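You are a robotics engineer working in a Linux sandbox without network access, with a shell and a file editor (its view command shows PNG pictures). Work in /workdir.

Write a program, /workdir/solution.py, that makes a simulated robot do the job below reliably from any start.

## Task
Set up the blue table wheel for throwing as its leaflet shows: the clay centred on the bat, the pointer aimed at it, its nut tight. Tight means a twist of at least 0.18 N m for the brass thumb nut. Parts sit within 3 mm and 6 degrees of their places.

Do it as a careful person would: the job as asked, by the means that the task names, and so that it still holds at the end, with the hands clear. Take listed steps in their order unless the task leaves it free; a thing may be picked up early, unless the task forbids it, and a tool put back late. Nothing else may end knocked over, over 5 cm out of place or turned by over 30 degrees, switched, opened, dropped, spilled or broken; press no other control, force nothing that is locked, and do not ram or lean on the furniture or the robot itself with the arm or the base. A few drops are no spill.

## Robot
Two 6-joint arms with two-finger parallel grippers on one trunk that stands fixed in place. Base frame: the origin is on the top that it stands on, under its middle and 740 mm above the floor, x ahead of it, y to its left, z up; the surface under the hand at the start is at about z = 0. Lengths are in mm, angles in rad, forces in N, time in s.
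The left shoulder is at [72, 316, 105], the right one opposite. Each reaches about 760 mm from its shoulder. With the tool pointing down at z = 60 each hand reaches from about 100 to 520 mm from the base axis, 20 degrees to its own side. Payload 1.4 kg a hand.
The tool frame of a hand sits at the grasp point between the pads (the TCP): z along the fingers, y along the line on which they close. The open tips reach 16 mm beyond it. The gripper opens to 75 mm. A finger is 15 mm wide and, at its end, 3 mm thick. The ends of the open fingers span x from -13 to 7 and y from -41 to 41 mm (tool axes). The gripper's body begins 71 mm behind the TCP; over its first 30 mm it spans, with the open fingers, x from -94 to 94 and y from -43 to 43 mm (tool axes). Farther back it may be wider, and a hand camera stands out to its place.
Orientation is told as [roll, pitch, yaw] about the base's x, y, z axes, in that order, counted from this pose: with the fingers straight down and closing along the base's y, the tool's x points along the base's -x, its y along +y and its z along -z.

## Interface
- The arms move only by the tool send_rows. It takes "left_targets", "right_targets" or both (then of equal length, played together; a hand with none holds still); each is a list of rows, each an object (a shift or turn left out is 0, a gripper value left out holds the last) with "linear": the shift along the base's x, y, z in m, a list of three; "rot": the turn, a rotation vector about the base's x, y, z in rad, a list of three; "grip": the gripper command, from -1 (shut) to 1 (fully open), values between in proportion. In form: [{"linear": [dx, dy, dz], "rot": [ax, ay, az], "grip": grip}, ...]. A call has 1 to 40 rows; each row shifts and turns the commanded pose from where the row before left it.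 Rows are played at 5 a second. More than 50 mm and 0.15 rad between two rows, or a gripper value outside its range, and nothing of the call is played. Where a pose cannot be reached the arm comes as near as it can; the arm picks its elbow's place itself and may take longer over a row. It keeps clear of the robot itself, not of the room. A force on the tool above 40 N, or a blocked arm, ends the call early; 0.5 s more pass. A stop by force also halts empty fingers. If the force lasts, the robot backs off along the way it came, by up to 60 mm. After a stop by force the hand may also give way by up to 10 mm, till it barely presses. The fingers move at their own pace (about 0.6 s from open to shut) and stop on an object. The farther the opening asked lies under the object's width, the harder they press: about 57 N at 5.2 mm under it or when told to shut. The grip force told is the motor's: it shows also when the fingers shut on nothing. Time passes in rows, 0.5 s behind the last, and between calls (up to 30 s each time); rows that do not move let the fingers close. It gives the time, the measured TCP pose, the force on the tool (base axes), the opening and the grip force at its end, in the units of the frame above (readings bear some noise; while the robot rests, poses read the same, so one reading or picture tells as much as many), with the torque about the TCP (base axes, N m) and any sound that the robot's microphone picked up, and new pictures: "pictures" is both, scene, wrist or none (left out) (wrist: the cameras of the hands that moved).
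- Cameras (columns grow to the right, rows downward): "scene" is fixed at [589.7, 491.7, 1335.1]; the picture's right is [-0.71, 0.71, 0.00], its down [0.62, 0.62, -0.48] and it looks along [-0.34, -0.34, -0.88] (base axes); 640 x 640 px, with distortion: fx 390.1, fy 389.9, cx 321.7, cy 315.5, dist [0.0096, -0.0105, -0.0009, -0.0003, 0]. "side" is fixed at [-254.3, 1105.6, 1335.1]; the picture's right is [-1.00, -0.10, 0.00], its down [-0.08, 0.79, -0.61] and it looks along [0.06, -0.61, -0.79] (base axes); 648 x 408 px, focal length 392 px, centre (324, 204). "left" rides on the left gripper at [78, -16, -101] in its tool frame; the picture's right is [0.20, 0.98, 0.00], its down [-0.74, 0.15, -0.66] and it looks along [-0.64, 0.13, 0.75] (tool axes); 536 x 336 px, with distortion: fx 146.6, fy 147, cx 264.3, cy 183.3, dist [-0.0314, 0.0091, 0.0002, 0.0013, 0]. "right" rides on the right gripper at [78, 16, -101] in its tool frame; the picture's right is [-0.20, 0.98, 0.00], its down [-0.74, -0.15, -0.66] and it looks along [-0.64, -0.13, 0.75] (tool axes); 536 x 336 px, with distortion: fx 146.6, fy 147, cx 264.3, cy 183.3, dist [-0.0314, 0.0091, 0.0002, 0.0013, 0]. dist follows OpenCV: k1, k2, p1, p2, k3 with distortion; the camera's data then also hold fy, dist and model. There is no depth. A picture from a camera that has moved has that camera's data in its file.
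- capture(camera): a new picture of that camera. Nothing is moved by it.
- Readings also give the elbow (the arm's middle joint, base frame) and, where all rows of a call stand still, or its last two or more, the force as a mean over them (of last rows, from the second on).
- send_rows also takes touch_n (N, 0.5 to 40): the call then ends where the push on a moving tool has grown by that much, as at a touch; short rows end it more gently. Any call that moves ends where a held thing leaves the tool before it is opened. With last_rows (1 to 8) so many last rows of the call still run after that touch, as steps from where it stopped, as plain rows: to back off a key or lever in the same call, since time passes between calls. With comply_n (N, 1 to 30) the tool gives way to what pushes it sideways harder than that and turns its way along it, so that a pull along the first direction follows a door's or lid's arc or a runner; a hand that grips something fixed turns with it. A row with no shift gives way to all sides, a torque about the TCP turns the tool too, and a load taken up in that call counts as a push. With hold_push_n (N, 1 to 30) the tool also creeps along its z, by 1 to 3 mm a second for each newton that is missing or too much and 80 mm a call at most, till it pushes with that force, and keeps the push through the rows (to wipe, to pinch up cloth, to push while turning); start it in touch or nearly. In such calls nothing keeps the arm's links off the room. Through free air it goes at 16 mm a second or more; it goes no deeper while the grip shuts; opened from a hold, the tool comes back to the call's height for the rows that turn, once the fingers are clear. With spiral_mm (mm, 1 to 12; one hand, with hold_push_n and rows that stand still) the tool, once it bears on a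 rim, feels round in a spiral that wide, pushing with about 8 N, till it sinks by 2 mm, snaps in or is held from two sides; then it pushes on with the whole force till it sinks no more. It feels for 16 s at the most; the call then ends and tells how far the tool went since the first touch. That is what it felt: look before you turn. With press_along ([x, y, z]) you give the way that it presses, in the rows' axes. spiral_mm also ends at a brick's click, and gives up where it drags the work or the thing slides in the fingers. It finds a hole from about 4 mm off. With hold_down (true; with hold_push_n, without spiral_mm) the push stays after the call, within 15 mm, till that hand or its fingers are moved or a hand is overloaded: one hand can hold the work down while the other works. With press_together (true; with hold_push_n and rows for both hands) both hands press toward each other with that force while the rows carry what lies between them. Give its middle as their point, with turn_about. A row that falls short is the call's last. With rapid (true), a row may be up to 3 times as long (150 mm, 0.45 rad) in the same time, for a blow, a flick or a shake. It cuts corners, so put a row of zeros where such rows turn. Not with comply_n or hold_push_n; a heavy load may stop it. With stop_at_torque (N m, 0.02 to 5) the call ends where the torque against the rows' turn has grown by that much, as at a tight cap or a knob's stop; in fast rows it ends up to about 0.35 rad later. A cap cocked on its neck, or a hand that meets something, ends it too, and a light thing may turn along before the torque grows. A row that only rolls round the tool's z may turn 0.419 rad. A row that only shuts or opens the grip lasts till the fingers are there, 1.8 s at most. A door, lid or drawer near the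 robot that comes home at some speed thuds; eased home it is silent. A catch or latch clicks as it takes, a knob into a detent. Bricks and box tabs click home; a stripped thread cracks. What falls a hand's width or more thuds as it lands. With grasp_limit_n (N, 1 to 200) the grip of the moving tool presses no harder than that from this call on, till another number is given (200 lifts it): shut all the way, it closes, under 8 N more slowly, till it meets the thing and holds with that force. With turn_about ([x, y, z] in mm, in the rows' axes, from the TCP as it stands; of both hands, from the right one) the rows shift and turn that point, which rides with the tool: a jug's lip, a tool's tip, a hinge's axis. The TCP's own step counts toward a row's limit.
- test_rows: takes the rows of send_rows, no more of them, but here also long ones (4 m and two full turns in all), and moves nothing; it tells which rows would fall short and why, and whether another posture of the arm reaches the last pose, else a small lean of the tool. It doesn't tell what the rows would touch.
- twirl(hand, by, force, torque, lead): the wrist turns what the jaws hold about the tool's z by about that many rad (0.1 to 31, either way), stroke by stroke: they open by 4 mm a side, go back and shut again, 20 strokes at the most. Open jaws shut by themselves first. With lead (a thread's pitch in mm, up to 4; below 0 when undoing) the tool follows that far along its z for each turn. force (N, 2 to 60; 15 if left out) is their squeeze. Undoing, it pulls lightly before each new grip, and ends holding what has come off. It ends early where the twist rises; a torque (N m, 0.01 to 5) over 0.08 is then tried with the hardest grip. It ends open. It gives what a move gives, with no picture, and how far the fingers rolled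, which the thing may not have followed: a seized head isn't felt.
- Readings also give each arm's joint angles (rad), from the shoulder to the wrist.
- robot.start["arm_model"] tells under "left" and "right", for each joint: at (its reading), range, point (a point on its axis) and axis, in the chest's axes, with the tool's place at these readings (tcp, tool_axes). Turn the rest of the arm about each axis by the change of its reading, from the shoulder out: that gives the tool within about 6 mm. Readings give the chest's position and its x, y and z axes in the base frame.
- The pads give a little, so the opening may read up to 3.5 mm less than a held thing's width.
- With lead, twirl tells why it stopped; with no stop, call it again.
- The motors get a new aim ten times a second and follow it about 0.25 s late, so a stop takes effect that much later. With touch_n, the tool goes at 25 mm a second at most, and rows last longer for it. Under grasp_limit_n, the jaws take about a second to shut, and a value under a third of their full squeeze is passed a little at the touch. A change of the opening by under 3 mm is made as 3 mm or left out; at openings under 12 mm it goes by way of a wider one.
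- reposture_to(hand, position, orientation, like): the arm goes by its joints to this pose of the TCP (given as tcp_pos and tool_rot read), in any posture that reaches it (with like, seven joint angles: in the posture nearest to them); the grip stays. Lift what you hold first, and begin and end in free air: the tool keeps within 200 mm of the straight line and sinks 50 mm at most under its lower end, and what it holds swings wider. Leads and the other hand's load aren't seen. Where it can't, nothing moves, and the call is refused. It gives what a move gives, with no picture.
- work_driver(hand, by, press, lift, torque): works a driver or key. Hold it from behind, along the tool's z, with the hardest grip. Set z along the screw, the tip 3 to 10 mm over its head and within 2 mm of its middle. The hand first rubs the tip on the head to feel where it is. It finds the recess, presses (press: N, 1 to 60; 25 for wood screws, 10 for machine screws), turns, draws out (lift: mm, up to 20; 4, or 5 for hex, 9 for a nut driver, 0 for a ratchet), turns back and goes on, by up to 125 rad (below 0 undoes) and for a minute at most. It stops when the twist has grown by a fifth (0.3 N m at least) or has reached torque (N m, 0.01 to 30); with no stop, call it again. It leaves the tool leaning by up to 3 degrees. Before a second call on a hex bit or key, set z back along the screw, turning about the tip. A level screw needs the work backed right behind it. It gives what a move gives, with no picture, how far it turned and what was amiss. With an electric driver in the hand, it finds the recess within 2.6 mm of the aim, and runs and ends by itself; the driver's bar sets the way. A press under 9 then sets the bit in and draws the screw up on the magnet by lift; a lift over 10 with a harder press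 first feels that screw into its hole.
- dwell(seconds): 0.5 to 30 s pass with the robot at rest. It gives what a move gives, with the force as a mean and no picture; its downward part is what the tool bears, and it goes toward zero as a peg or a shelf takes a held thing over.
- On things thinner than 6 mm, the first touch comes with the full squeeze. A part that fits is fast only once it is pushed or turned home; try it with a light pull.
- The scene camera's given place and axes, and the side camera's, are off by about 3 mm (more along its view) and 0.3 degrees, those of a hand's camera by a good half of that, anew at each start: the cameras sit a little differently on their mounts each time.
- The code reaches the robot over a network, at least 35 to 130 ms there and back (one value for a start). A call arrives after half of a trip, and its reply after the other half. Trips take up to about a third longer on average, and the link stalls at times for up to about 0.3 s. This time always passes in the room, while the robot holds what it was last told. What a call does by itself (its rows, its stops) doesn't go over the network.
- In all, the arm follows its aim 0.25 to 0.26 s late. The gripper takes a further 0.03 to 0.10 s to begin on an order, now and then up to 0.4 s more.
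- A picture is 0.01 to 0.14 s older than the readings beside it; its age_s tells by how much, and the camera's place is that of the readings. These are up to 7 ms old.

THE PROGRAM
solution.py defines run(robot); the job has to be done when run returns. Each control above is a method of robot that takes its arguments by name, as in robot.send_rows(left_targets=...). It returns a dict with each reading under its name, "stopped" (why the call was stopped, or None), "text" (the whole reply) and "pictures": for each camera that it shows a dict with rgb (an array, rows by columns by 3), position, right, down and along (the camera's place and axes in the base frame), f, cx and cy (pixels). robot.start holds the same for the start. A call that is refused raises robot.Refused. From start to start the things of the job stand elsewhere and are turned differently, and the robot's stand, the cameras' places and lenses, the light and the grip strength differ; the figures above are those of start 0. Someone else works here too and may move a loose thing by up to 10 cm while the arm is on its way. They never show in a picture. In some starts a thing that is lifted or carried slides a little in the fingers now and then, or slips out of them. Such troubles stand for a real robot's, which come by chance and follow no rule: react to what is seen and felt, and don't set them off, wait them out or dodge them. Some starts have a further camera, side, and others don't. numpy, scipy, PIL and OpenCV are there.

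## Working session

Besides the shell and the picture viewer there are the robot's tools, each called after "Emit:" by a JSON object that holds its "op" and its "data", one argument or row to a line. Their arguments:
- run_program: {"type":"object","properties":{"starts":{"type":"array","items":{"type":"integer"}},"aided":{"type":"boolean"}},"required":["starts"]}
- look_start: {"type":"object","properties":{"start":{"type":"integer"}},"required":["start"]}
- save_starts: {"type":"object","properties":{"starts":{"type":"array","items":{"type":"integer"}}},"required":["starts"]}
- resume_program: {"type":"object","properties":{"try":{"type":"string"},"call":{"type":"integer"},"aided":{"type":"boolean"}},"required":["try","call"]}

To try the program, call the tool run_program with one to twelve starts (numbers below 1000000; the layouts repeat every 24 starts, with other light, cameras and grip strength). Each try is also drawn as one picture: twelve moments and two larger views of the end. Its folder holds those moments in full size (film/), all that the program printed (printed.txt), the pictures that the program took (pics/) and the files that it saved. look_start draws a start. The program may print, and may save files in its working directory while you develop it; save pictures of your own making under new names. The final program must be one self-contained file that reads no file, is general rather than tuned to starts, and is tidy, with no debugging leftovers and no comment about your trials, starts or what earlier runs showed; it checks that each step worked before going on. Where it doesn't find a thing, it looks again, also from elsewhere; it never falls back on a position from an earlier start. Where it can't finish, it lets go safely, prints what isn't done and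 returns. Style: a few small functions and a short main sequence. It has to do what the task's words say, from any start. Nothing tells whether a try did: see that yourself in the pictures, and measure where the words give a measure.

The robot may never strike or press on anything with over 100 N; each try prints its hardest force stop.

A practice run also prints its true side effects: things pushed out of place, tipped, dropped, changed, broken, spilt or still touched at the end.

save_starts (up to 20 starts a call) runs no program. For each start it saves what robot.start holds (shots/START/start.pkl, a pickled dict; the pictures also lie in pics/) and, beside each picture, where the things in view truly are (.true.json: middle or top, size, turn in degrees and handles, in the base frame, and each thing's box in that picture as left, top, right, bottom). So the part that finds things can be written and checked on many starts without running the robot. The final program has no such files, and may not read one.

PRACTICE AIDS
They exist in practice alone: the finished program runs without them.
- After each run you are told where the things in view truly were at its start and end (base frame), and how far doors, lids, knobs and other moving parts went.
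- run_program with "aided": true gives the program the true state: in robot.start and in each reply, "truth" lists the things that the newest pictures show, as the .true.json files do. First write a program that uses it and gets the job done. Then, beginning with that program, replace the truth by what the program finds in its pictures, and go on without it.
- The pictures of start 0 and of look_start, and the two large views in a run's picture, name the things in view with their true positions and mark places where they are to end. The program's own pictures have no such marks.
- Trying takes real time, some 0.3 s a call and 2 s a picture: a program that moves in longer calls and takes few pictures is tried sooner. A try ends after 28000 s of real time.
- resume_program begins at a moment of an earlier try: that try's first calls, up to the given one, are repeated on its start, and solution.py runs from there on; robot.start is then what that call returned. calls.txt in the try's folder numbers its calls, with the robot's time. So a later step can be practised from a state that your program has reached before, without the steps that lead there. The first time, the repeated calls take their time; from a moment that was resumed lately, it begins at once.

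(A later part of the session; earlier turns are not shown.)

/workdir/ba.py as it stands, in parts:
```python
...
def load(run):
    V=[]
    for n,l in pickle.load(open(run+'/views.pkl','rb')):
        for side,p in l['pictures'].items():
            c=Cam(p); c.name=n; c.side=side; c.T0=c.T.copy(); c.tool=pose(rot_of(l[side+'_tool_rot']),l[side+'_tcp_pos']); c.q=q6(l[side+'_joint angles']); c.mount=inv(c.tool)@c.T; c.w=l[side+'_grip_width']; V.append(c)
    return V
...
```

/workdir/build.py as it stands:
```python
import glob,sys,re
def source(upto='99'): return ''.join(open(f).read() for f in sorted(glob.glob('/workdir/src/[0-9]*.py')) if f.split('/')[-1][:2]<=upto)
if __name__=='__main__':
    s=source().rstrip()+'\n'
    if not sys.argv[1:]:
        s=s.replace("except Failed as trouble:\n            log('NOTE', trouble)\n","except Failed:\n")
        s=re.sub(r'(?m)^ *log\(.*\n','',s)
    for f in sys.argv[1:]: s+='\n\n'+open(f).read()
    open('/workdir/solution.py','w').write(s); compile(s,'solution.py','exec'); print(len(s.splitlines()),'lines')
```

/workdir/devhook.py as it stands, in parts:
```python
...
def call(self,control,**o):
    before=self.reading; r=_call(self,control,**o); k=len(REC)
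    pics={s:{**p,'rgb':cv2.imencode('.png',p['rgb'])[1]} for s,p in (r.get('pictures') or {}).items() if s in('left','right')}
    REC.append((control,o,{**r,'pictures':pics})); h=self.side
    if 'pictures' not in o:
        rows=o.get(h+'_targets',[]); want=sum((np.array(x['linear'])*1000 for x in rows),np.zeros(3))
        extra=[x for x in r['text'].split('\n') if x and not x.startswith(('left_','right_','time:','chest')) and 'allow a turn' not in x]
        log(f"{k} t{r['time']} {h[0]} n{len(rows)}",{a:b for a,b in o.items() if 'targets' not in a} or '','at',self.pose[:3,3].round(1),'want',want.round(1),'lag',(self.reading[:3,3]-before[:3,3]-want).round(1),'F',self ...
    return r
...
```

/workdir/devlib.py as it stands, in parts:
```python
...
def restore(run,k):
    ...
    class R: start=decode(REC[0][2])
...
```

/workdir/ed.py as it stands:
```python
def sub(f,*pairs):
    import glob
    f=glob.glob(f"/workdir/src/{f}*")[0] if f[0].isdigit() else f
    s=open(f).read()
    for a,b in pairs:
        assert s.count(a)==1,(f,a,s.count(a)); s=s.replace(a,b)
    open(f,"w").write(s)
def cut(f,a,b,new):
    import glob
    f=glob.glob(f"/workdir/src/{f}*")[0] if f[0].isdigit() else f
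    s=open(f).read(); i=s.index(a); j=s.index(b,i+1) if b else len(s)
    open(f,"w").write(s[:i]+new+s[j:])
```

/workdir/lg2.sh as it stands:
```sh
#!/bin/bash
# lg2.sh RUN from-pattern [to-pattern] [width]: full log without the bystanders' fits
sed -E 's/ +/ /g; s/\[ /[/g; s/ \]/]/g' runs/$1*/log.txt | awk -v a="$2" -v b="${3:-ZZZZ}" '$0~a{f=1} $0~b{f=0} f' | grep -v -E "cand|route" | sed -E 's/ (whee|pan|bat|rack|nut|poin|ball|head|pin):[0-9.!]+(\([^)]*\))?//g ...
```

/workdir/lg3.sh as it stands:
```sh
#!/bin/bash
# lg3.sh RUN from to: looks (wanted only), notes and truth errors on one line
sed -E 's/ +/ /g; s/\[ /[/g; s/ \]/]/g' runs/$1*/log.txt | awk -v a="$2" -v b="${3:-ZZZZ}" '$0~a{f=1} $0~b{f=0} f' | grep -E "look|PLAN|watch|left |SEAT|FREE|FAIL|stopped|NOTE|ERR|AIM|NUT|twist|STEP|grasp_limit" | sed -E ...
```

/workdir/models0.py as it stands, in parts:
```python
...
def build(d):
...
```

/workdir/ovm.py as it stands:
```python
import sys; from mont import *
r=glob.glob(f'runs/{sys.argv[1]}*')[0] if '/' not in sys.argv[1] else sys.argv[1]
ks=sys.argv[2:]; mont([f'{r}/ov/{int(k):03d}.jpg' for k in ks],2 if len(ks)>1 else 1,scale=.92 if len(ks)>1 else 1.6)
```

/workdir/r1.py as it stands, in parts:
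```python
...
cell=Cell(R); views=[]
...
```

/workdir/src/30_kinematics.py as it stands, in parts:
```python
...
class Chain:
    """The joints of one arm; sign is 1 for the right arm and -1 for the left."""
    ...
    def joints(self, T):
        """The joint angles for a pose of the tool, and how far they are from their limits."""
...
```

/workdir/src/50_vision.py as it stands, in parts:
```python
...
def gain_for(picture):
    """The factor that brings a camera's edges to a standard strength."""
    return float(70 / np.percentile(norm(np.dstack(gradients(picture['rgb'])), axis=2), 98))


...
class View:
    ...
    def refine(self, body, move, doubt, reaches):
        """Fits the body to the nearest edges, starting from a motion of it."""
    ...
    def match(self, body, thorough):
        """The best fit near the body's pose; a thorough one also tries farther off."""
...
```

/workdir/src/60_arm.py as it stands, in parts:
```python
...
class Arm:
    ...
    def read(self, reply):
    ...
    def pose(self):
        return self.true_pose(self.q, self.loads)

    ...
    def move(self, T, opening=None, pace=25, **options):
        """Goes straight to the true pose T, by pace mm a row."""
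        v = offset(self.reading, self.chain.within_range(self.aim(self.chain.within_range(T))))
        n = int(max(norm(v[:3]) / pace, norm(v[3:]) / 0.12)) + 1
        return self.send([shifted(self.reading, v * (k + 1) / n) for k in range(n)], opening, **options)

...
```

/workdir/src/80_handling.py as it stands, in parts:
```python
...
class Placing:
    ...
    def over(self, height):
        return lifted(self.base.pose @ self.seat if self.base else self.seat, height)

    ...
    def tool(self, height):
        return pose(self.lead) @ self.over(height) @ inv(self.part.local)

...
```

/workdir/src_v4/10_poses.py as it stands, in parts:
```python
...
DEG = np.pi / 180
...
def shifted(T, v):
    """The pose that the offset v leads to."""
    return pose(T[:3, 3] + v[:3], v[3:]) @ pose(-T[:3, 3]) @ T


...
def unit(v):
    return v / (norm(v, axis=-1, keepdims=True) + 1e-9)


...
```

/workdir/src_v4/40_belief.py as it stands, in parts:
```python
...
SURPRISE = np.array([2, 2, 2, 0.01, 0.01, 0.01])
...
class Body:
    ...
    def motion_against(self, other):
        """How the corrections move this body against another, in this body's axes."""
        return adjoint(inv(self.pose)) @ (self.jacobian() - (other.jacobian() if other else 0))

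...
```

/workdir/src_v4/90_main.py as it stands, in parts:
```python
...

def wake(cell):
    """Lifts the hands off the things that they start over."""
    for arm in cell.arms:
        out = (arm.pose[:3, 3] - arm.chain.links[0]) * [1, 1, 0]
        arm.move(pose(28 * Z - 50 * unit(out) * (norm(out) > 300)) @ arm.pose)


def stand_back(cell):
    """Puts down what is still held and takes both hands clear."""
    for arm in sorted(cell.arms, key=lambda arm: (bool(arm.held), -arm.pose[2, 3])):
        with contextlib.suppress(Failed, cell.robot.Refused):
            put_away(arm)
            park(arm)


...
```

View /workdir/v/l.png

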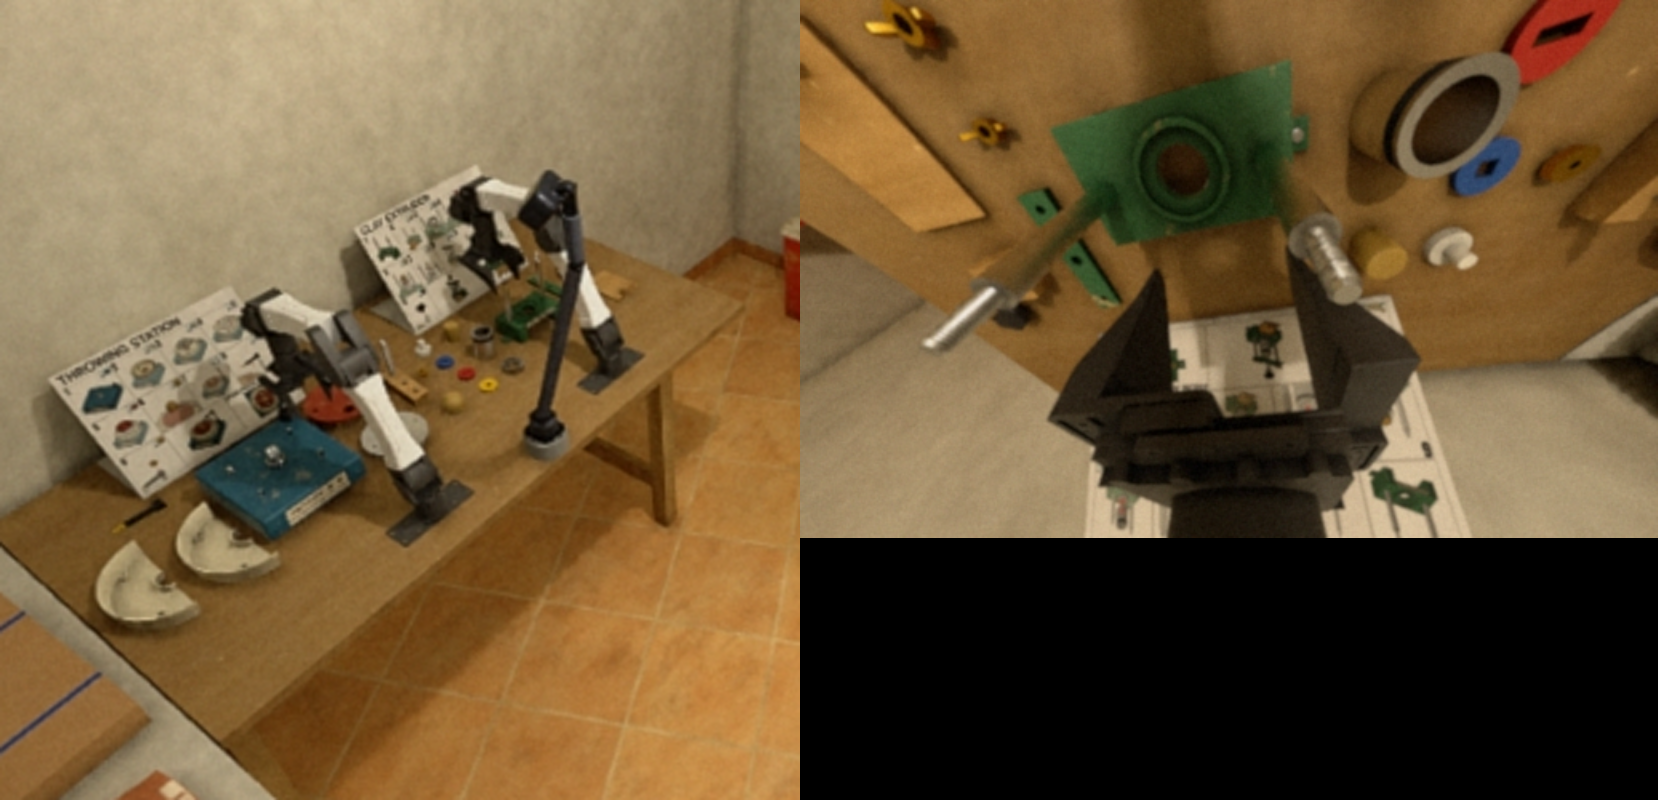

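```bash
cd /workdir && cat > a3.py <<'E'
import build,sys; exec(build.source('90')); exec(open('devlib.py').read())
import json
j=json.load(open('runs/035_start111/pics/000_right.json')); j=j.get('camera',j)
K=np.array([[j['f'],0,j['cx']],[0,j.get('fy',j['f']),j['cy']],[0,0,1]]); R=np.transpose([j[k] for k in('right','down','along')]); c=np.array(j['position'])
def ray(u,v):
    p=cv2.undistortPoints(np.array([[[(u-800)/1.6,v/1.6]]]),K,np.array(j['dist']))[0,0]; return R@np.r_[p,1]
for foot,tops in (((1107,195),[(990,297),(930,345)]),((1262,160),[(1315,237),(1345,288)])):
    r=ray(*foot); F=c+r*(14-c[2])/r[2]; print('foot',F)
    for t in tops:
        r=ray(*t); s=(F-c)[:2]@r[:2]/(r[:2]@r[:2]); print('  top',c+s*r)
ch=Chain(1)
for h in (0,30,60,90,110):
  for t in (0,10,15,20,25): print(h,t,ch.joints(tool((399,-298,131+h),0,t*DEG)))
E
python a3.py; python - <<'E'
import pickle,numpy as np
for n in range(24):
    s=pickle.load(open(f'/workdir/shots/{n}/start.pkl','rb')); print(n,np.round(s['left_tcp_pos']),np.round(s['right_tcp_pos']),s['left_tool_rot'][2],s['right_tool_rot'][2])
E
```

```text
foot [ 367.67 -399.61   14.  ]
  top [ 365.84 -400.33  154.22]
  top [ 364.57 -400.79  181.57]
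foot [ 369.19 -258.65   14.  ]
  top [ 367.92 -256.23  151.56]
  top [ 368.11 -256.57  181.29]
0 0 (array([0.01, 0.44, 1.26, 1.44, 1.57, 0.01]), np.float64(0.09671760562640963))
0 10 (array([0.01, 0.26, 1.49, 1.22, 1.57, 0.01]), np.float64(0.31872017683637743))
0 15 (array([0.01, 0.18, 1.59, 1.11, 1.57, 0.01]), np.float64(0.42844685601584565))
0 20 (array([0.01, 0.1 , 1.7 , 1.  , 1.57, 0.01]), np.float64(0.5380341651544973))
0 25 (array([0.01, 0.02, 1.8 , 0.89, 1.57, 0.01]), np.float64(0.6479217456348463))
30 0 (array([0.01, 0.46, 1.11, 1.57, 1.57, 0.01]), np.float64(-0.03545529687564253))
30 10 (array([0.01, 0.28, 1.35, 1.34, 1.57, 0.01]), np.float64(0.19451669789678627))
30 15 (array([0.01, 0.19, 1.46, 1.23, 1.57, 0.01]), np.float64(0.3065529420605788))
30 20 (array([0.01, 0.11, 1.57, 1.12, 1.57, 0.01]), np.float64(0.4177254462577513))
30 25 (array([0.01, 0.03, 1.67, 1.01, 1.57, 0.01]), np.float64(0.5286040896171131))
60 0 (array([0.01, 0.51, 0.9 , 1.72, 1.57, 0.01]), np.float64(-0.18720584412603225))
60 10 (array([0.01, 0.31, 1.18, 1.47, 1.57, 0.01]), np.float64(0.061152249131292136))
60 15 (array([0.01, 0.22, 1.3 , 1.36, 1.57, 0.01]), np.float64(0.1783530233785926))
60 20 (array([0.01, 0.13, 1.42, 1.24, 1.57, 0.01]), np.float64(0.2933184044551238))
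60 25 (array([0.01, 0.05, 1.53, 1.13, 1.57, 0.01]), np.float64(0.4070171186428988))
90 0 (array([0.01, 0.63, 0.58, 1.93, 1.57, 0.01]), np.float64(-0.39499014137793154))
90 10 (array([0.01, 0.37, 0.97, 1.63, 1.57, 0.01]), np.float64(-0.09019561458153325))
90 15 (array([0.01, 0.27, 1.11, 1.5 , 1.57, 0.01]), np.float64(0.03812888545512827))
90 20 (array([0.01, 0.17, 1.25, 1.38, 1.57, 0.01]), np.float64(0.16074319729863795))
90 25 (array([0.01, 0.08, 1.37, 1.26, 1.57, 0.01]), np.float64(0.28003396634664734))
110 0 (array([0.01, 0.77, 0.24, 2.13, 1.57, 0.01]), np.float64(-0.59800434449089))
110 10 (array([0.01, 0.44, 0.78, 1.75, 1.57, 0.01]), np.float64(-0.21307145339587086))
110 15 (array([0.01, 0.32, 0.96, 1.6 , 1.57, 0.01]), np.float64(-0.06817321847922342))
110 20 (array([0.01, 0.21, 1.11, 1.47, 1.57, 0.01]), np.float64(0.06408365864923171))
110 25 (array([0.01, 0.12, 1.24, 1.35, 1.57, 0.01]), np.float64(0.1898389853341278))
0 [186. 529. 136.] [ 399. -298.  131.] 0.005 -0.004
1 [398. 297. 129.] [ 399. -298.  131.] 0.003 -0.005
2 [398. 298. 134.] [ 399. -298.  131.] 0.003 -0.007
3 [399. 297. 112.] [ 397. -298.  132.] 0.003 -0.003
4 [399. 298. 121.] [ 400. -297.  131.] 0.004 -0.003
5 [398. 297. 133.] [ 398. -298.  131.] 0.005 -0.005
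6 [399. 297. 129.] [ 398. -297.  131.] 0.006 -0.005
7 [398. 297. 132.] [ 398. -298.  131.] 0.002 -0.005
8 [398. 297. 132.] [ 398. -297.  131.] 0.004 -0.005
9 [192. 525. 132.] [ 399. -298.  131.] 0.005 -0.006
10 [192. 525. 132.] [ 399. -298.  131.] 0.003 0.009
11 [197. 522. 120.] [ 398. -298.  131.] 0.005 -0.007
12 [399. 297. 122.] [ 398. -298.  131.] 0.003 -0.003
13 [399. 297. 129.] [ 398. -297.  131.] 0.005 -0.003
14 [190. 527. 134.] [ 398. -298.  132.] 0.004 -0.003
15 [398. 298. 132.] [ 398. -298.  131.] 0.005 0.005
16 [398. 298. 132.] [ 398. -297.  131.] 0.003 -0.006
17 [398. 298. 125.] [ 400. -297.  131.] 0.006 -0.004
18 [400. 298. 110.] [ 397. -298.  132.] 0.007 -0.005
19 [398. 297. 128.] [ 400. -298.  131.] 0.004 0.007
20 [399. 297. 119.] [ 398. -297.  131.] 0.003 -0.004
21 [397. 297. 134.] [ 399. -298.  131.] 0.003 -0.007
22 [399. 297. 119.] [ 399. -298.  131.] 0.005 -0.007
23 [399. 297. 130.] [ 400. -298.  131.] 0.005 -0.005
```

```bash
cd /workdir && python - <<'E'
from ed import *
cut('90',"def wake(cell):","def stand_back",'''def wake(cell):
    """Lifts the hands straight up from between the things that they start over."""
    for arm in cell.arms:
        out = unit((arm.pose[:3, 3] - arm.chain.links[0]) * [1, 1, 0])
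        arm.move(shifted(arm.pose, np.r_[(230 - arm.pose[2, 3]) * Z + 10 * out, 0.45 * np.cross(out, Z)]), pace=12)


''')
E
./lg2.sh 035_start90 "STEP clay" "STEP post" | grep -v "try\|route" | cut -c1-210 | head -90
```

```text
STEP clay
PLAN ball left 0.79 False [2.8 4.8 27.8 132.4 76.4 -48.2]
232 t382.3 r n40 at [331.8 -426.5 240.6] want [5. -538.4 73.3] lag [2.3 -1. -1.7] F [1.5 -0.4 1.6] M [0.01, -0.02, -0.01] w 32.1 0.0 ['head pan, tilt: [0.202, 1.061]']
233 t383.1 r n1 at [331.8 -426.5 240.6] want [-0.1 -0. 0.] lag [0.1 0. -0.] F [2.1 -0.9 1.2] M [-0.01, 0.01, 0.01] w 32.1 0.2 ['head pan, tilt: [0.202, 1.061]']
234 t392.1 l n40 at [204. -175.1 92.3] want [-165. -621.9 -111.7] lag [-0.5 0.9 1.4] F [-0.7 0.3 0.9] M [-0.02, 0.0, 0.04] w 75.0 0.0 ['head pan, tilt: [0.202, 1.061]']
235 t395.3 l n13 at [163.8 -192.5 78.] want [-43.3 -16.2 -10.7] lag [0.9 -0.4 -1.1] F [0.6 0.2 0.4] M [0.05, 0.01, -0.01] w 75.0 0.0 ['head pan, tilt: [0.202, 1.061]']
 look236 l [-0. -0.1 -0.1 0. -0. -0.] BALL:0.27
 ERR ball [-0.8 2.5 0.2 0.1 0.]
NOTE the ball is not where it was
237 t398.8 l n9 at [201.9 -128.8 166.9] want [43.4 69. 80.5] lag [0.9 -1.8 -0.7] F [0.8 -1.7 1.4] M [0.01, -0.03, -0.01] w 75.0 0.1 ['head pan, tilt: [0.202, 1.061]']
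 watch left 4.78 [201.1 -127. 167.8 132.4 76.4 -48.2]
 look238 l [-0.6 -0.1 0.2 -0.1 0.3 -0.] post:0.63
239 t405.1 l n17 at [137.4 -115.2 167.2] want [-70.8 9.3 4.8] lag [-1.9 3.4 -1.1] F [0.5 -1.7 0.5] M [0.02, 0.0, -0.02] w 75.0 0.1 ['head pan, tilt: [0.202, 1.061]']
 watch left 4.52 [139. -118.8 167.8 88.3 115. -32.1]
 look240 l [0.1 -1.7 1.4 -0.4 -0.1 -0.2] rest:0.37 post:0.71
241 t410.4 l n12 at [161.2 -47.8 102.4] want [24.5 85.7 -65.] lag [0.9 -1.2 -1.4] F [0.2 -0.3 1.] M [0.0, 0.01, 0.01] w 75.0 0.1 ['head pan, tilt: [0.202, 1.061]']
 watch left 4.01 [160.1 -47.1 105.4 83.7 83.7 -58.6]
 look242 l [1.1 -0.3 4.1 -0.9 0.2 0.5] rest:0.55 post:0.84
 HUNT ball 3 [160. -198. 0.] 50 -> 0.73 [161.5 -198.2 -0. 0. -0.1 128.6] 9s
 ERR ball [0.7 2.8 -0. 0. 0.]
243 t427.0 l n40 at [331.6 422.6 246.2] want [210.9 470.9 110.8] lag [0.2 -1.2 2.3] F [1.7 -1. 1.9] M [0.02, 0.04, -0.02] w 75.0 0.0 ['head pan, tilt: [0.202, 1.061]']
244 t428.4 l n4 at [330.4 423.4 241.5] want [-1.5 1. -4.6] lag [0.3 -0.4 -0.4] F [0.5 0.7 1.5] M [-0.01, 0.01, 0.0] w 75.0 0.1 ['head pan, tilt: [0.202, 1.061]']
245 t433.4 r n21 at [192.9 -198.1 92.4] want [-134.8 220.3 -142.7] lag [-1.4 0.1 0.5] F [-0.7 0.9 0.3] M [-0.01, -0.01, 0.02] w 75.0 0.1 ['head pan, tilt: [0.202, 1.061]']
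 watch right 5.39 [194.3 -198.3 91.9 0. 175. 0.]
 look246 r [-1.1 0.6 0.9 0.2 0. 0.3] rest:0.42
247 t443.3 r n40 at [162.4 -198. 98.5] want [-33.2 -1.1 5.] lag [1.7 -1.1 0.] F [-0.7 1.1 -0.2] M [-0.06, 0.02, -0.03] w 75.0 0.1 ['head pan, tilt: [0.202, 1.061]']
248 t444.5 r n3 at [162.2 -197.2 97.6] want [-0. 0.1 -0.7] lag [-0.2 0.6 -0.2] F [0.4 -0.9 0.5] M [-0.02, 0.02, 0.0] w 75.0 0.1 ['head pan, tilt: [0.202, 1.061]']
 watch right 5.24 [160.4 -196.4 98.1 -142.5 82.3 31.6]
 look249 r [-0.2 0.7 0.4 0.3 0.1 -0.3] rest:0.59
 HUNT ball 5 [161. -198. 0.] 8 -> 0.76 [159.8 -200.8 -0.6 0.1 0.1 -95.2] 8s
 ERR ball [-1.1 0.3 -0.8 0.1 0.]
 FOUND ball [159.8 -200.8 -0.6 0.1 0.1 -95.2]
 ERR ball [-1.1 0.3 -0.8 0.1 0.]
NOTE off its seat [-222.48 -338.1 -124.77 -0.17 0.22 -5.81] -124.8
PLAN ball left 0.79 False [-4.8 2.8 27.8 36.4 136. -13.3]
250 t461.5 r n40 at [325.7 -413.8 239.5] want [163.7 -208. 135.] lag [-1.3 1.8 1.4] F [-1.2 0.3 -0.9] M [-0.05, -0.05, 0.03] w 75.0 0.1 ['head pan, tilt: [0.202, 1.061]']
251 t464.3 r n11 at [327.8 -425.4 242.] want [1.4 -10.9 3.5] lag [0.8 -0.4 -1.1] F [-1.2 0.2 -2.] M [0.02, 0.0, 0.0] w 75.0 0.1 ['head pan, tilt: [0.202, 1.061]']
252 t472.9 l n40 at [203.8 -176.3 86.6] want [-163.1 -619.4 -125.3] lag [-0.7 1.6 1.6] F [0.4 -0.9 0.8] M [0.03, 0.0, 0.02] w 75.0 0.1 ['head pan, tilt: [0.202, 1.061]']
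253 t476.1 l n13 at [163. -194.7 75.] want [-43.2 -16.6 -7.6] lag [0.4 -1. -1.5] F [1.1 -0.8 0.1] M [0.0, -0.01, 0.01] w 75.0 0.0 ['head pan, tilt: [0.202, 1.061]']
 look254 l [-0. -0.1 -0. -0. -0. -0.] BALL:0.25
 ERR ball [-1.1 0.3 -0.8 0.1 0.]
NOTE the ball is not where it was
255 t479.6 l n9 at [199.7 -130.2 165.5] want [43.3 67.6 84.9] lag [-1. -0.5 -2.] F [-0.8 -0.1 -0.6] M [0.02, -0.04, 0.03] w 75.0 0.1 ['head pan, tilt: [0.202, 1.061]']
 watch left 4.78 [200.7 -129.9 167.8 132.4 76.4 -48.2]
 look256 l [-0.5 0.5 -0.8 0.2 0.3 0.1] post:0.66
257 t485.1 l n13 at [159.4 -79.3 141.4] want [-45.2 56.4 -19.7] lag [-0.6 1. -0.] F [1.1 -1.5 0.4] M [0.02, -0.02, 0.02] w 75.0 0.1 ['head pan, tilt: [0.202, 1.061]']
 watch left 4.01 [159.8 -80.4 141.1 94.2 94.2 -49.]
 look258 l [0.1 0.2 -0.7 0.1 0.2 0.2] rest:0.42 post:0.75
259 t489.5 l n9 at [139.6 -123. 170.9] want [-25.6 -49.3 26.7] lag [1.3 -0.9 2.9] F [1.2 2.5 -1.2] M [-0.03, -0.04, -0.03] w 75.0 0.1 ['head pan, tilt: [0.202, 1.061]']
 watch left 3.82 [138.6 -121.7 167.8 88.3 115. -32.1]
 look260 l [-0.3 -1.9 6. -1.2 -0.1 0.3] rest:0.60 post:0.84
 HUNT ball 3 [160. -201. 0.] 50 -> 0.76 [159. -204.1 0. 0. -0. -82.5] 7s
 ERR ball [-1.8 -2.8 -0.1 0.1 0.]
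261 t508.3 l n36 at [327.9 427.5 240.1] want [231.3 563.1 37.] lag [0.2 2.1 -0.1] F [-1.7 -0.9 -2.] M [0.03, 0.02, 0.0] w 75.0 0.0 ['head pan, tilt: [0.202, 1.061]']
262 t513.1 r n21 at [190.8 -204.6 91.8] want [-133.6 213.2 -143.8] lag [-0.9 -0.5 -0.1] F [1.6 0.4 1.2] M [0.02, 0.01, 0.04] w 75.0 0.1 ['head pan, tilt: [0.202, 1.061]']
 watch right 5.39 [191.8 -204.1 91.9 0. 175. 0.]
 look263 r [-0.4 0.2 0.7 0.1 -0.1 0.2] rest:0.63
264 t523.0 r n40 at [160.3 -202.9 98.1] want [-33.5 -0.1 5.7] lag [1.6 -0.6 -0.4] F [-0.8 0.1 0.8] M [0.0, 0.02, -0.01] w 75.0 0.1 ['head pan, tilt: [0.202, 1.061]']
265 t524.2 r n3 at [160.1 -203.7 97.] want [-0.6 -0.2 -0.7] lag [0.4 -0.6 -0.4] F [0.2 1.3 0.6] M [-0.05, 0.0, 0.01] w 75.0 0.0 ['head pan, tilt: [0.202, 1.061]']
 watch right 5.13 [157.9 -202.2 98.1 -142.5 82.3 31.6]
 look266 r [-0.2 0.7 0.3 0.2 0. 0.] rest:0.62
 HUNT ball 5 [159. -204. 0.] 8 -> 0.76 [159.7 -201.6 -0.9 0. 0. -150.] 9s
 ERR ball [-1.3 -0.4 -1. 0.1 0.]
 FOUND ball [159.7 -201.6 -0.9 0. 0. -150.]
 ERR ball [-1.3 -0.4 -1. 0.1 0.]
NOTE off its seat [-222.55 -338.87 -125.06 -0.21 0.22 -0.68] -125.0
PLAN ball left 0.79 False [-5.4 -1.4 27.8 -18.3 139. 6.7]
267 t542.1 r n40 at [325.6 -412. 236.8] want [166.1 -201.7 135.2] lag [-1.2 3.6 -0.6] F [-1.2 0.4 -1.8] M [0.02, -0.03, 0.05] w 75.0 0.1 ['head pan, tilt: [0.202, 1.061]']
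268 t544.9 r n11 at [326.9 -425. 242.2] want [1.9 -10.6 3.5] lag [-0.4 -2. 1.6] F [-0.4 1. -1.3] M [0.02, 0.0, 0.03] w 75.0 0.0 ['head pan, tilt: [0.202, 1.061]']
269 t553.6 l n40 at [243.2 -156.5 94.4] want [-119. -604.6 -116.6] lag [0.8 1.5 -0.] F [0.8 1.3 -0.4] M [0.02, 0.04, 0.03] w 75.0 0.2 ['head pan, tilt: [0.202, 1.061]']
270 t557.6 l n17 at [162.9 -198.3 73.4] want [-83.3 -37.7 -16.3] lag [-1.2 -3.2 0.1] F [0. 3. -0.3] M [-0.02, -0.01, 0.03] w 75.0 0.0 ['head pan, tilt: [0.202, 1.061]']
 look271 l [-0.9 -2.1 3.5 -0.7 -0.1 -0.3] BALL:0.47
 ERR ball [-1.2 -0.2 -1.3 0.1 0.]
272 t559.4 l n1 {'touch_n': 10} at [163.5 -196.4 74.7] want [1.8 3.1 -0.4] lag [-0.1 0.7 -2.] F [0.9 -3.1 0.8] M [0.0, -0.01, 0.02] w 75.0 0.1 ['head pan, tilt: [0.202, 1.061]']
273 t560.2 l n1 {'touch_n': 10} at [163. -197.7 76.] want [0.1 -0.6 1.7] lag [-0.7 -0.7 0.3] F [1.2 -2.7 0.8] M [-0.01, 0.01, -0.02] w 75.0 0.0 ['head pan, tilt: [0.202, 1.061]']
 look274 l [-0.7 -0.2 0.6 -0.1 0.1 -0.1] BALL:0.62
 ERR ball [-1.2 -0.2 -1.3 0.1 0.]
275 t562.6 l n4 {'touch_n': 10} at [163.3 -195.7 54.5] want [0.8 -0.1 -21.9] lag [-0. 1. 0.6] F [0.4 -1.3 0.4] M [0.01, -0.02, 0.02] w 75.0 0.0 ['head pan, tilt: [0.202, 1.061]']
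276 t563.4 l n1 {'touch_n': 10} at [163.1 -196.3 54.4] want [0.1 -1.2 0.] lag [-0.3 0.6 -0.] F [-0.9 1.7 -0.7] M [0.02, -0.01, -0.03] w 75.0 0.0 ['head pan, tilt: [0.202, 1.061]']
 look277 l [-0.1 -1. 2.2 -0.3 -0.1 -0.] BALL:0.57
 ERR ball [-1.1 -0.2 -1.4 0.1 0.]
278 t566.2 l n5 {'touch_n': 10} at [162.9 -196.4 27.2] want [-0.1 -1. -29.5] lag [-0.4 0.2 1.6] F [-0.4 1.1 -0.1] M [-0.01, -0.01, 0.0] w 75.0 0.1 ['head pan, tilt: [0.202, 1.061]']
279 t567.0 l n1 {'touch_n': 10} at [163.7 -197.6 26.2] want [0.4 -0.7 -0.3] lag [0.1 -0.7 -0.4] F [-0.5 -0.3 0.9] M [0.03, 0.01, -0.04] w 75.0 0.1 ['head pan, tilt: [0.202, 1.061]']
 look280 l [0.5 -0.8 1.4 -0.3 -0.1 0.] BALL:0.37
 ERR ball [-1.2 -0.2 -1.4 0.1 0.]
281 t570.6 l n1 {'grasp_limit_n': 6} at [165.1 -199. 27.1] want [0. 0. 0.] lag [1.1 -0.6 -0.3] F [0. -1.1 0.6] M [0.04, 0.03, -0.04] w 49.8 10.1 ['head pan, tilt: [0.202, 1.061]']
282 t571.6 l n2 at [165.3 -197. 29.8] want [0.7 -1.5 7.7] lag [0.3 1.5 -3.5] F [0.5 -0.1 -2.4] M [-0.02, 0.01, 0.0] w 49.8 9.2 ['head pan, tilt: [0.202, 1.061]']
283 t572.4 l n1 at [165. -195.5 43.] want [0.3 0.4 14.8] lag [-0.1 1.2 -1.4] F [-1.3 0.4 -1.9] M [-0.02, -0.01, -0.01] w 49.8 9.8 ['head pan, tilt: [0.202, 1.061]']
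 look284 l [0.1 0.1 0.2 -0. 0. 0.] BALL*:0.52([0.6 -0.5 0.8]0.5)
 ERR ball [0.2 0.9 -3.3 1. 0.]
```

```bash
cd /workdir && sed -i "s/'time:','chest'))/'time:','chest','head pan','stops so far'))/" devhook.py && python ovm.py 035_start90 236 254 271 274 && ./lg2.sh 035_start90 "STEP clay" "STEP post" | sed "s/\['head pan.*//" | grep -v "try\|route" | cut -c1-210 | sed -n 91,135p; ./lg3.sh 035_start96 "STEP clay" "STEP post" | grep -B3 "not where"
```

```text
285 t582.6 l n40 at [370. 110. 190.3] want [221. 302.7 122.8] lag [-3.8 -3. 0.5] F [0.8 -0.7 -1.5] M [-0.01, 0.04, 0.0] w 49.8 9.6 
286 t586.0 l n14 at [374.3 134.9 169.5] want [3.8 23.9 -23.8] lag [1. 0.4 1.2] F [1.1 -1.3 -1.4] M [-0.01, 0.03, -0.01] w 49.8 10.3 
287 t594.7 r n40 at [382.7 -29.7 229.1] want [64.9 383.5 -12.8] lag [0. -1.6 -0.8] F [-1.9 -0.6 -0.8] M [0.0, -0.01, 0.0] w 75.0 0.0 
288 t595.9 r n3 at [381.9 -28.8 228.8] want [-0.3 0.5 0.1] lag [-0.5 0.4 -0.4] F [-1.8 0.3 0.] M [-0.02, -0.01, 0.01] w 75.0 0.1 
 watch right 1.62 [382.1 -27.6 229.8 -83.7 83.7 58.6]
 look289 r [1.4 -1.8 0.6 -0.1 0. -0.5] WHEE:0.76
 ERR
 look290 l [-2.9 -4.4 0.2 -0.8 0.4 -0.8] BALL*:0.62([-1. -0.3 1.]0.6) BAT:0.82([1.4 3.4 3.6]0.5) rest:0.48!5
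 ERR ball [-4.5 1.8 6.2 1.8 2.] bat [1.1 2.8 3.7 0.2 0.]
 look291 r [0.1 0. -0. -0. 0. -0.] BAT:0.91([-1.2 -1.5 -4.2]0.4) BALL:0.33
 ERR bat [-0.1 1.4 -0.4 0.3 0.] ball [-4.4 1.8 6.1 1.8 2.]
292 t600.6 l n2 {'touch_n': 15} at [372.5 137. 163.8] want [1.1 6.5 -4.8] lag [-0.6 -0.9 -0.5] F [1. -0.9 -0.3] M [0.02, 0.05, 0.0] w 49.8 9.3 
 look293 l [-0.5 -0.8 -0.4 -0.3 0.1 0.] BALL*:0.79 BAT:0.83([0.2 1.5 3.7]0.4) rest:0.65
 ERR ball [-3.9 2.2 4.8 0.5 1.] bat [0.2 2.9 3.3 0.2 0.]
 look294 r [0. 0.1 -0. -0. -0. 0.] BAT:0.92([-0.1 -1.1 -3.8]0.4) BALL:0.33
 ERR bat [0.1 1.7 -0.5 0.2 0.] ball [-3.9 1.1 4.8 0.5 1.]
295 t604.1 l n2 {'touch_n': 15} at [374.1 137.4 159.1] want [0.7 1.3 -5.] lag [1.3 -0.4 1.3] F [-2.2 0.8 -0.8] M [0.03, 0.03, 0.0] w 49.8 9.4 
296 t604.9 l n1 {'touch_n': 15} at [373.6 138. 158.9] want [-0.9 0.1 -0.8] lag [0.3 0.4 0.3] F [0.1 1.2 -1.8] M [-0.05, 0.01, -0.01] w 49.8 9.0 
297 t605.6 l n1 {'touch_n': 15} at [374. 137.5 159.] want [-0.4 -0.2 -0.4] lag [0.8 -0.4 0.4] F [-1. 2.9 -1.9] M [0.02, 0.02, -0.01] w 49.8 9.7 
298 t606.4 l n1 {'touch_n': 15} at [374. 137.4 158.9] want [-0.7 0.1 -0.4] lag [0.6 -0.2 0.3] F [-1. 0.9 -1.7] M [0.02, 0.02, -0.01] w 49.8 9.6 
299 t607.2 l n1 {'touch_n': 15} at [374.1 137.9 159.] want [-0.5 0.1 -0.3] lag [0.6 0.4 0.3] F [1.5 -1.7 2.6] M [0.05, 0.01, 0.05] w 49.8 9.4 
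 look300 l [-0.5 -0.2 -2.4 0. 0.3 -0.1] BALL*:0.69 BAT:0.79!5 rest:0.43
 ERR ball [-5.5 0.3 2.1 0.1 0.] bat [0. 2.2 -0.4 0.6 0.]
 look301 r [0. 0.1 -0. -0. 0. 0.] BAT:0.87 BALL:0.22
 ERR bat [0.1 2.2 -0.5 0.4 0.] ball [-5.4 0.3 2. 0.1 0.]
302 t611.1 l n2 {'touch_n': 3} at [373.9 138.6 156.4] want [-0.1 0.9 -2.3] lag [0.8 0.3 2.2] F [-0.2 0.8 -0.2] M [0.01, -0.05, 0.01] w 49.8 9.4 @ 2 (left hand): TOUCH
 look303 l [0.2 -0.7 -0.1 -0.1 -0. -0.1] BALL*:0.73 BAT:0.80 rest:0.38
 ERR ball [-4.4 0.8 1.5 0.6 0.] bat [0.1 2.3 -0.5 0.6 0.]
 look304 r [-0.1 0.1 0. 0. 0. 0.] BAT:0.87 BALL:0.34
 ERR bat [0.2 2.2 -0.5 0.4 0.] ball [-4.4 0.8 1.5 0.6 0.]
 left [1.26 -0.49 1.37]
 SEAT [1.26 -0.49 1.37 -0.38 0.09 0.22]
305 t614.4 l n1 at [375.5 137.2 157.8] want [0. 0. 0.] lag [0. 0.3 0.6] F [0.3 0.2 -1.] M [0.0, -0.06, -0.02] w 74.8 0.1 
306 t616.2 l n6 at [373.5 136.8 208.6] want [0.7 1.2 50.2] lag [-1.5 -0.9 0.1] F [-1.1 2.2 -1.5] M [0.0, -0.02, 0.01] w 74.8 0.0 
 look307 l [-1. 1.4 -0.9 0.2 0.2 0.1] BALL:0.83([3.9 0.3 0.7]1.1) BAT:0.78 rest:0.48
 ERR ball [-1.5 1.5 0.8 1.3 0.] bat [0.1 2.1 -0.5 0.3 0.]
 look308 r [0. 0. -0. -0. 0. 0.] BAT:0.90 BALL:0.88([1.5 0.5 -0.8]0.3)
 ERR bat [0.2 2.1 -0.5 0.2 0.] ball [0.1 2. -0.1 1.4 0.]
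 FREE [5.4 0.78 -0.18 -1. 0.86 0.19]
NOTE off its seat [5.4 0.78 -0.18 -1. 0.86 0.19] -0.2
PLAN ball left 0.96 False [-3.2 0. 28.5 0. 160. 0.]
309 t627.5 r n40 at [331.2 -423.4 241.3] want [-61.9 -381.7 13.2] lag [1.3 0.5 -0.5] F [0.2 -0.3 -1.] M [0.02, -0.03, 0.01] w 75.0 0.1 
310 t628.5 r n2 at [331.2 -423.4 241.3] want [-0.2 -0.2 0.] lag [0.2 0.2 -0.] F [-0.8 -0.1 0.2] M [0.0, -0.04, -0.01] w 75.0 0.1 
311 t631.3 l n11 at [387.9 145. 203.2] want [17.7 8. -6.4] lag [1.7 0.5 -0.3] F [0.5 0. 1.3] M [0.02, 0.0, 0.06] w 74.8 0.0 
 look312 l [-0.3 -2.6 0.3 -0.2 0.1 -0.3] BALL:0.85([0.4 0.2 -0.1]1.3) rest:0.71 post:0.24
NOTE off its seat [-112.29 -297.03 -123.1 0.04 0.09 0.97] -123.1
PLAN ball left 0.96 False [-3.1 -0.8 28.5 -20.9 158.8 3.7]
 look228 l BALL:0.43([0.1 0.1 -0.1]2.2) | ERR ball [-0.9 0.2 0.2 0. 0.]
NOTE the ball is not where it was
```

View /workdir/v/l.png

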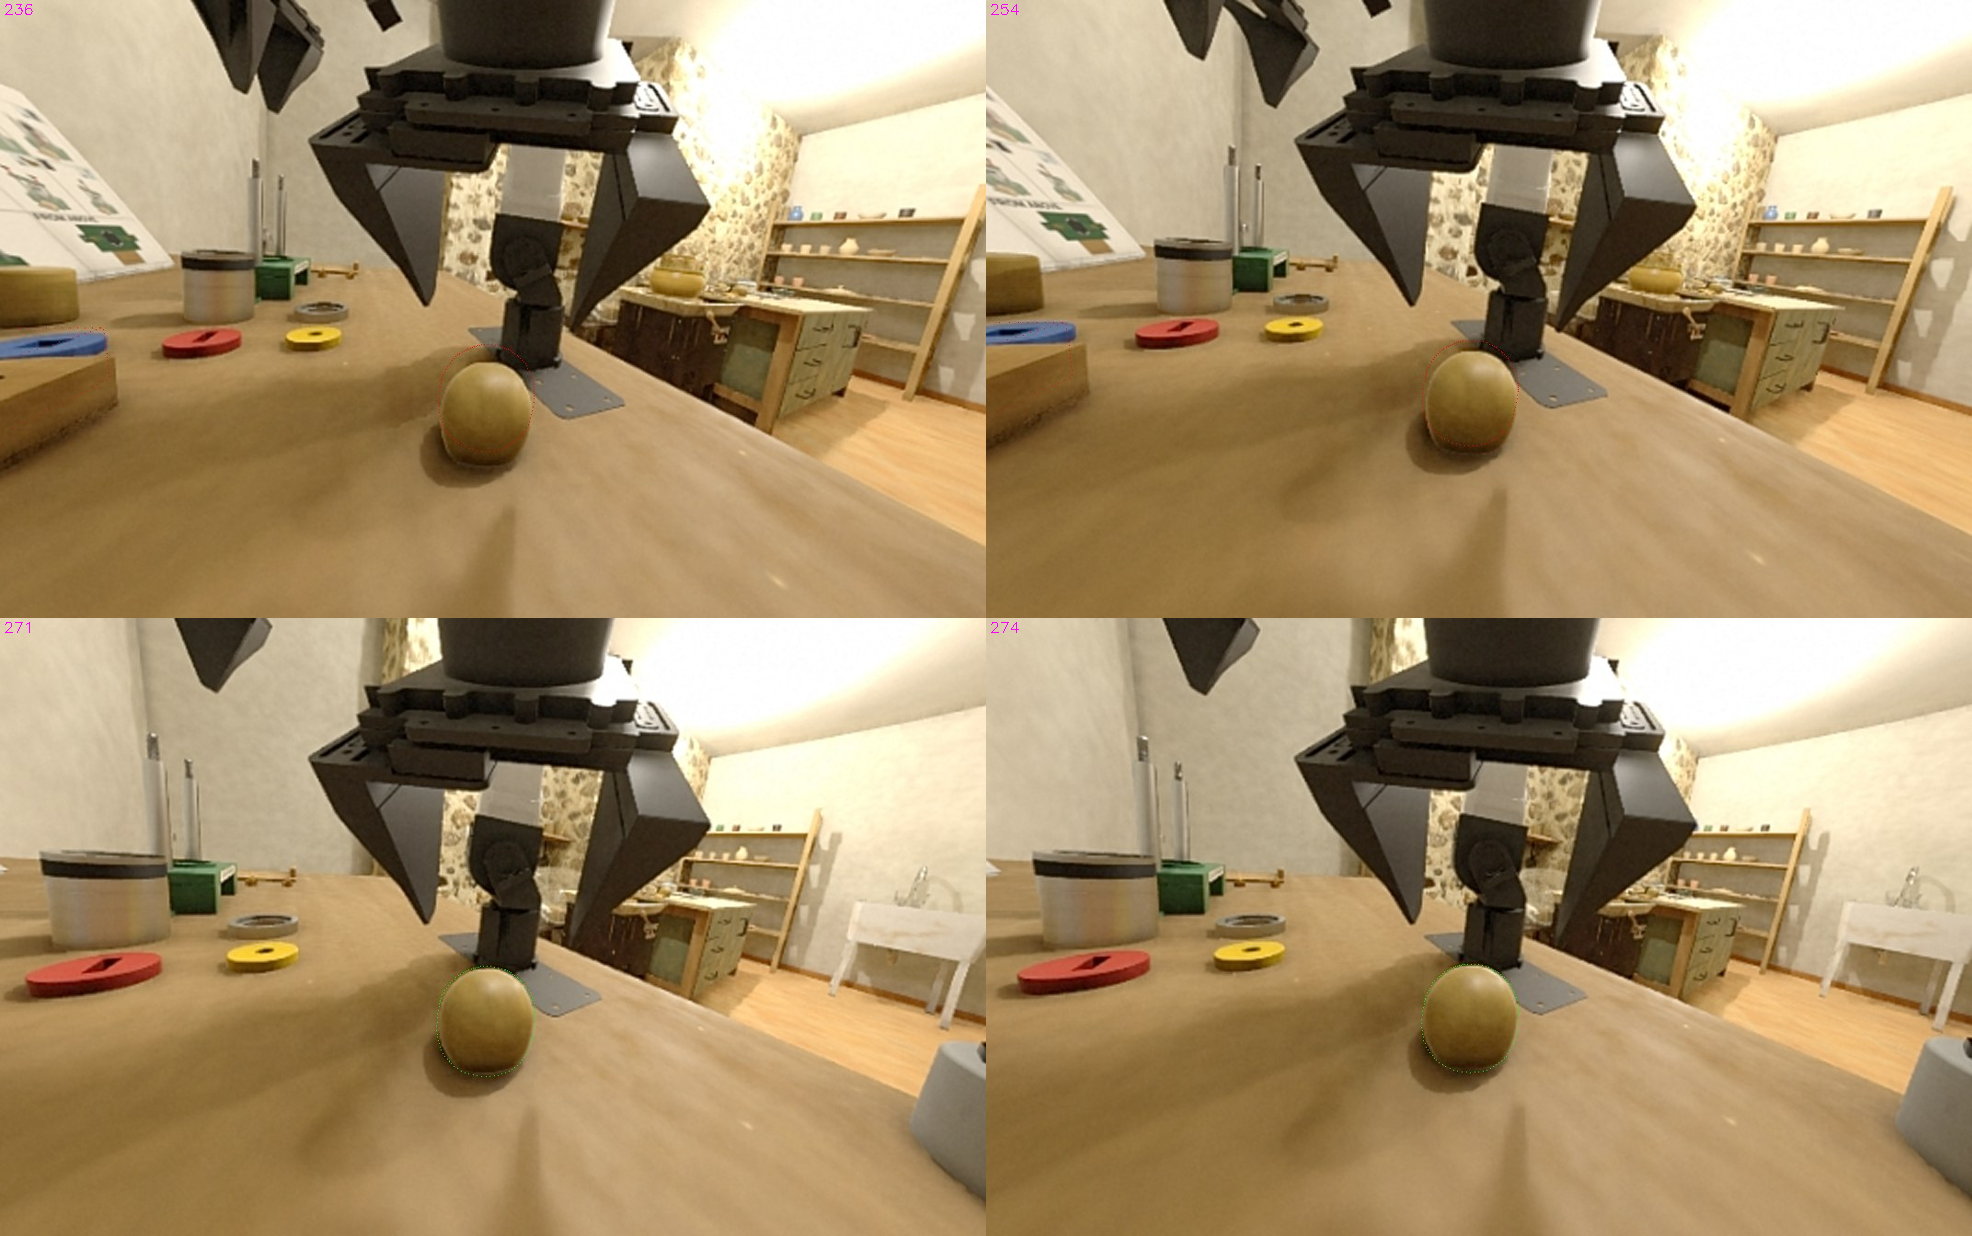

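```bash
cd /workdir && cat > a4.py <<'E'
import build,sys; exec(build.source('90')); exec(open('devlib.py').read())
def log(*a): pass
for run,k in (('035_start90',236),('035_start90',254),('035_start96',228)):
    c,arm,view,w=restore(run,k); b=w[0]
    A=b.motion_against(view.camera); D=A@b.belief.cov@A.T; print(k,'gain',round(view.gain,2),'sigma',np.sqrt(np.diag(D)),'q',arm.q,'loads',arm.loads)
    print(c.belief.mean[arm.index].reshape(5,6)[:3]*1000)
    for dz in (0,-3,-5,-7,-9):
        m=view.refine(b,np.r_[0,0,dz,0,0,0.],4*D+np.diag(SURPRISE**2),(3,2,2,1,1,.5,0)); print(dz,round(m.fit,2),round(m.support),m.move[:3])
    m=view.match(b,True); print('thorough',m.fit,m.move[:3], 'picture gain',gain_for({'rgb':view.image}))
E
python a4.py
```

```text
236 gain 0.93 sigma [1.93 1.64 1.47 0.01 0.01 0.17] q [ 1.29  0.47  1.43  0.55  0.98 -0.74] loads [0.   9.98 6.17 1.06 0.21 0.01]
[[-42.12  31.51 -59.47  88.43  40.22 147.25]
 [  0.     3.15   4.11  51.98   5.28   1.86]
 [  0.    -0.01  -0.31  -0.    -0.     0.  ]]
0 0.25 18 [ 0.54  1.86 -1.18]
-3 0.32 23 [ 0.56  2.73 -2.06]
-5 0.28 21 [ 0.9   5.03 -5.35]
-7 0.29 21 [ 1.01  5.28 -6.08]
-9 0.24 17 [ 0.98  5.54 -6.12]
thorough 0.31577740188689646 [ 2.06  4.85 -6.3 ] picture gain 0.9145975708961487
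254 gain 0.93 sigma [1.32 1.85 1.32 0.01 0.01 0.09] q [ 1.29  0.5   1.4   0.58  0.97 -0.77] loads [ 0.   10.15  6.13  1.03  0.22  0.01]
[[-41.15  31.06 -33.69  91.48  46.08 147.72]
 [  0.     2.84  -0.67  56.53  -3.25   9.43]
 [  0.    -0.1   -2.81  -0.04   0.03   0.01]]
0 0.32 23 [-0.74 -0.5   0.08]
-3 0.36 25 [-2.66 -0.62 -4.39]
-5 0.36 26 [-2.65 -0.63 -4.38]
-7 0.36 25 [-2.81 -0.48 -4.38]
-9 0.51 38 [-5.08 -0.06 -4.73]
thorough 0.35046539873095234 [-2.98 -0.45 -4.25] picture gain 0.9122322797775269
228 gain 1.69 sigma [1.5  1.08 0.81 0.01 0.01 0.09] q [ 1.    0.57  1.26  1.25  1.22 -1.32] loads [ 0.    9.91  5.37  0.26  0.14 -0.  ]
[[  8.52   2.47   8.54 -26.19  -6.04 -15.51]
 [  0.     0.69   0.69  -1.16  -0.57  -2.31]
 [ -0.3    0.67   0.03  -0.24   0.06  -0.01]]
0 0.46 30 [-1.35  0.03  0.18]
-3 0.58 38 [-1.75  0.33 -0.93]
-5 0.56 36 [-1.79  0.35 -0.91]
-7 0.53 35 [-3.81 -0.63 -0.7 ]
-9 0.41 27 [-4.32 -1.05 -1.18]
thorough 0.444337115175 [-0.96  0.21 -0.06] picture gain 1.5027061700820923
```

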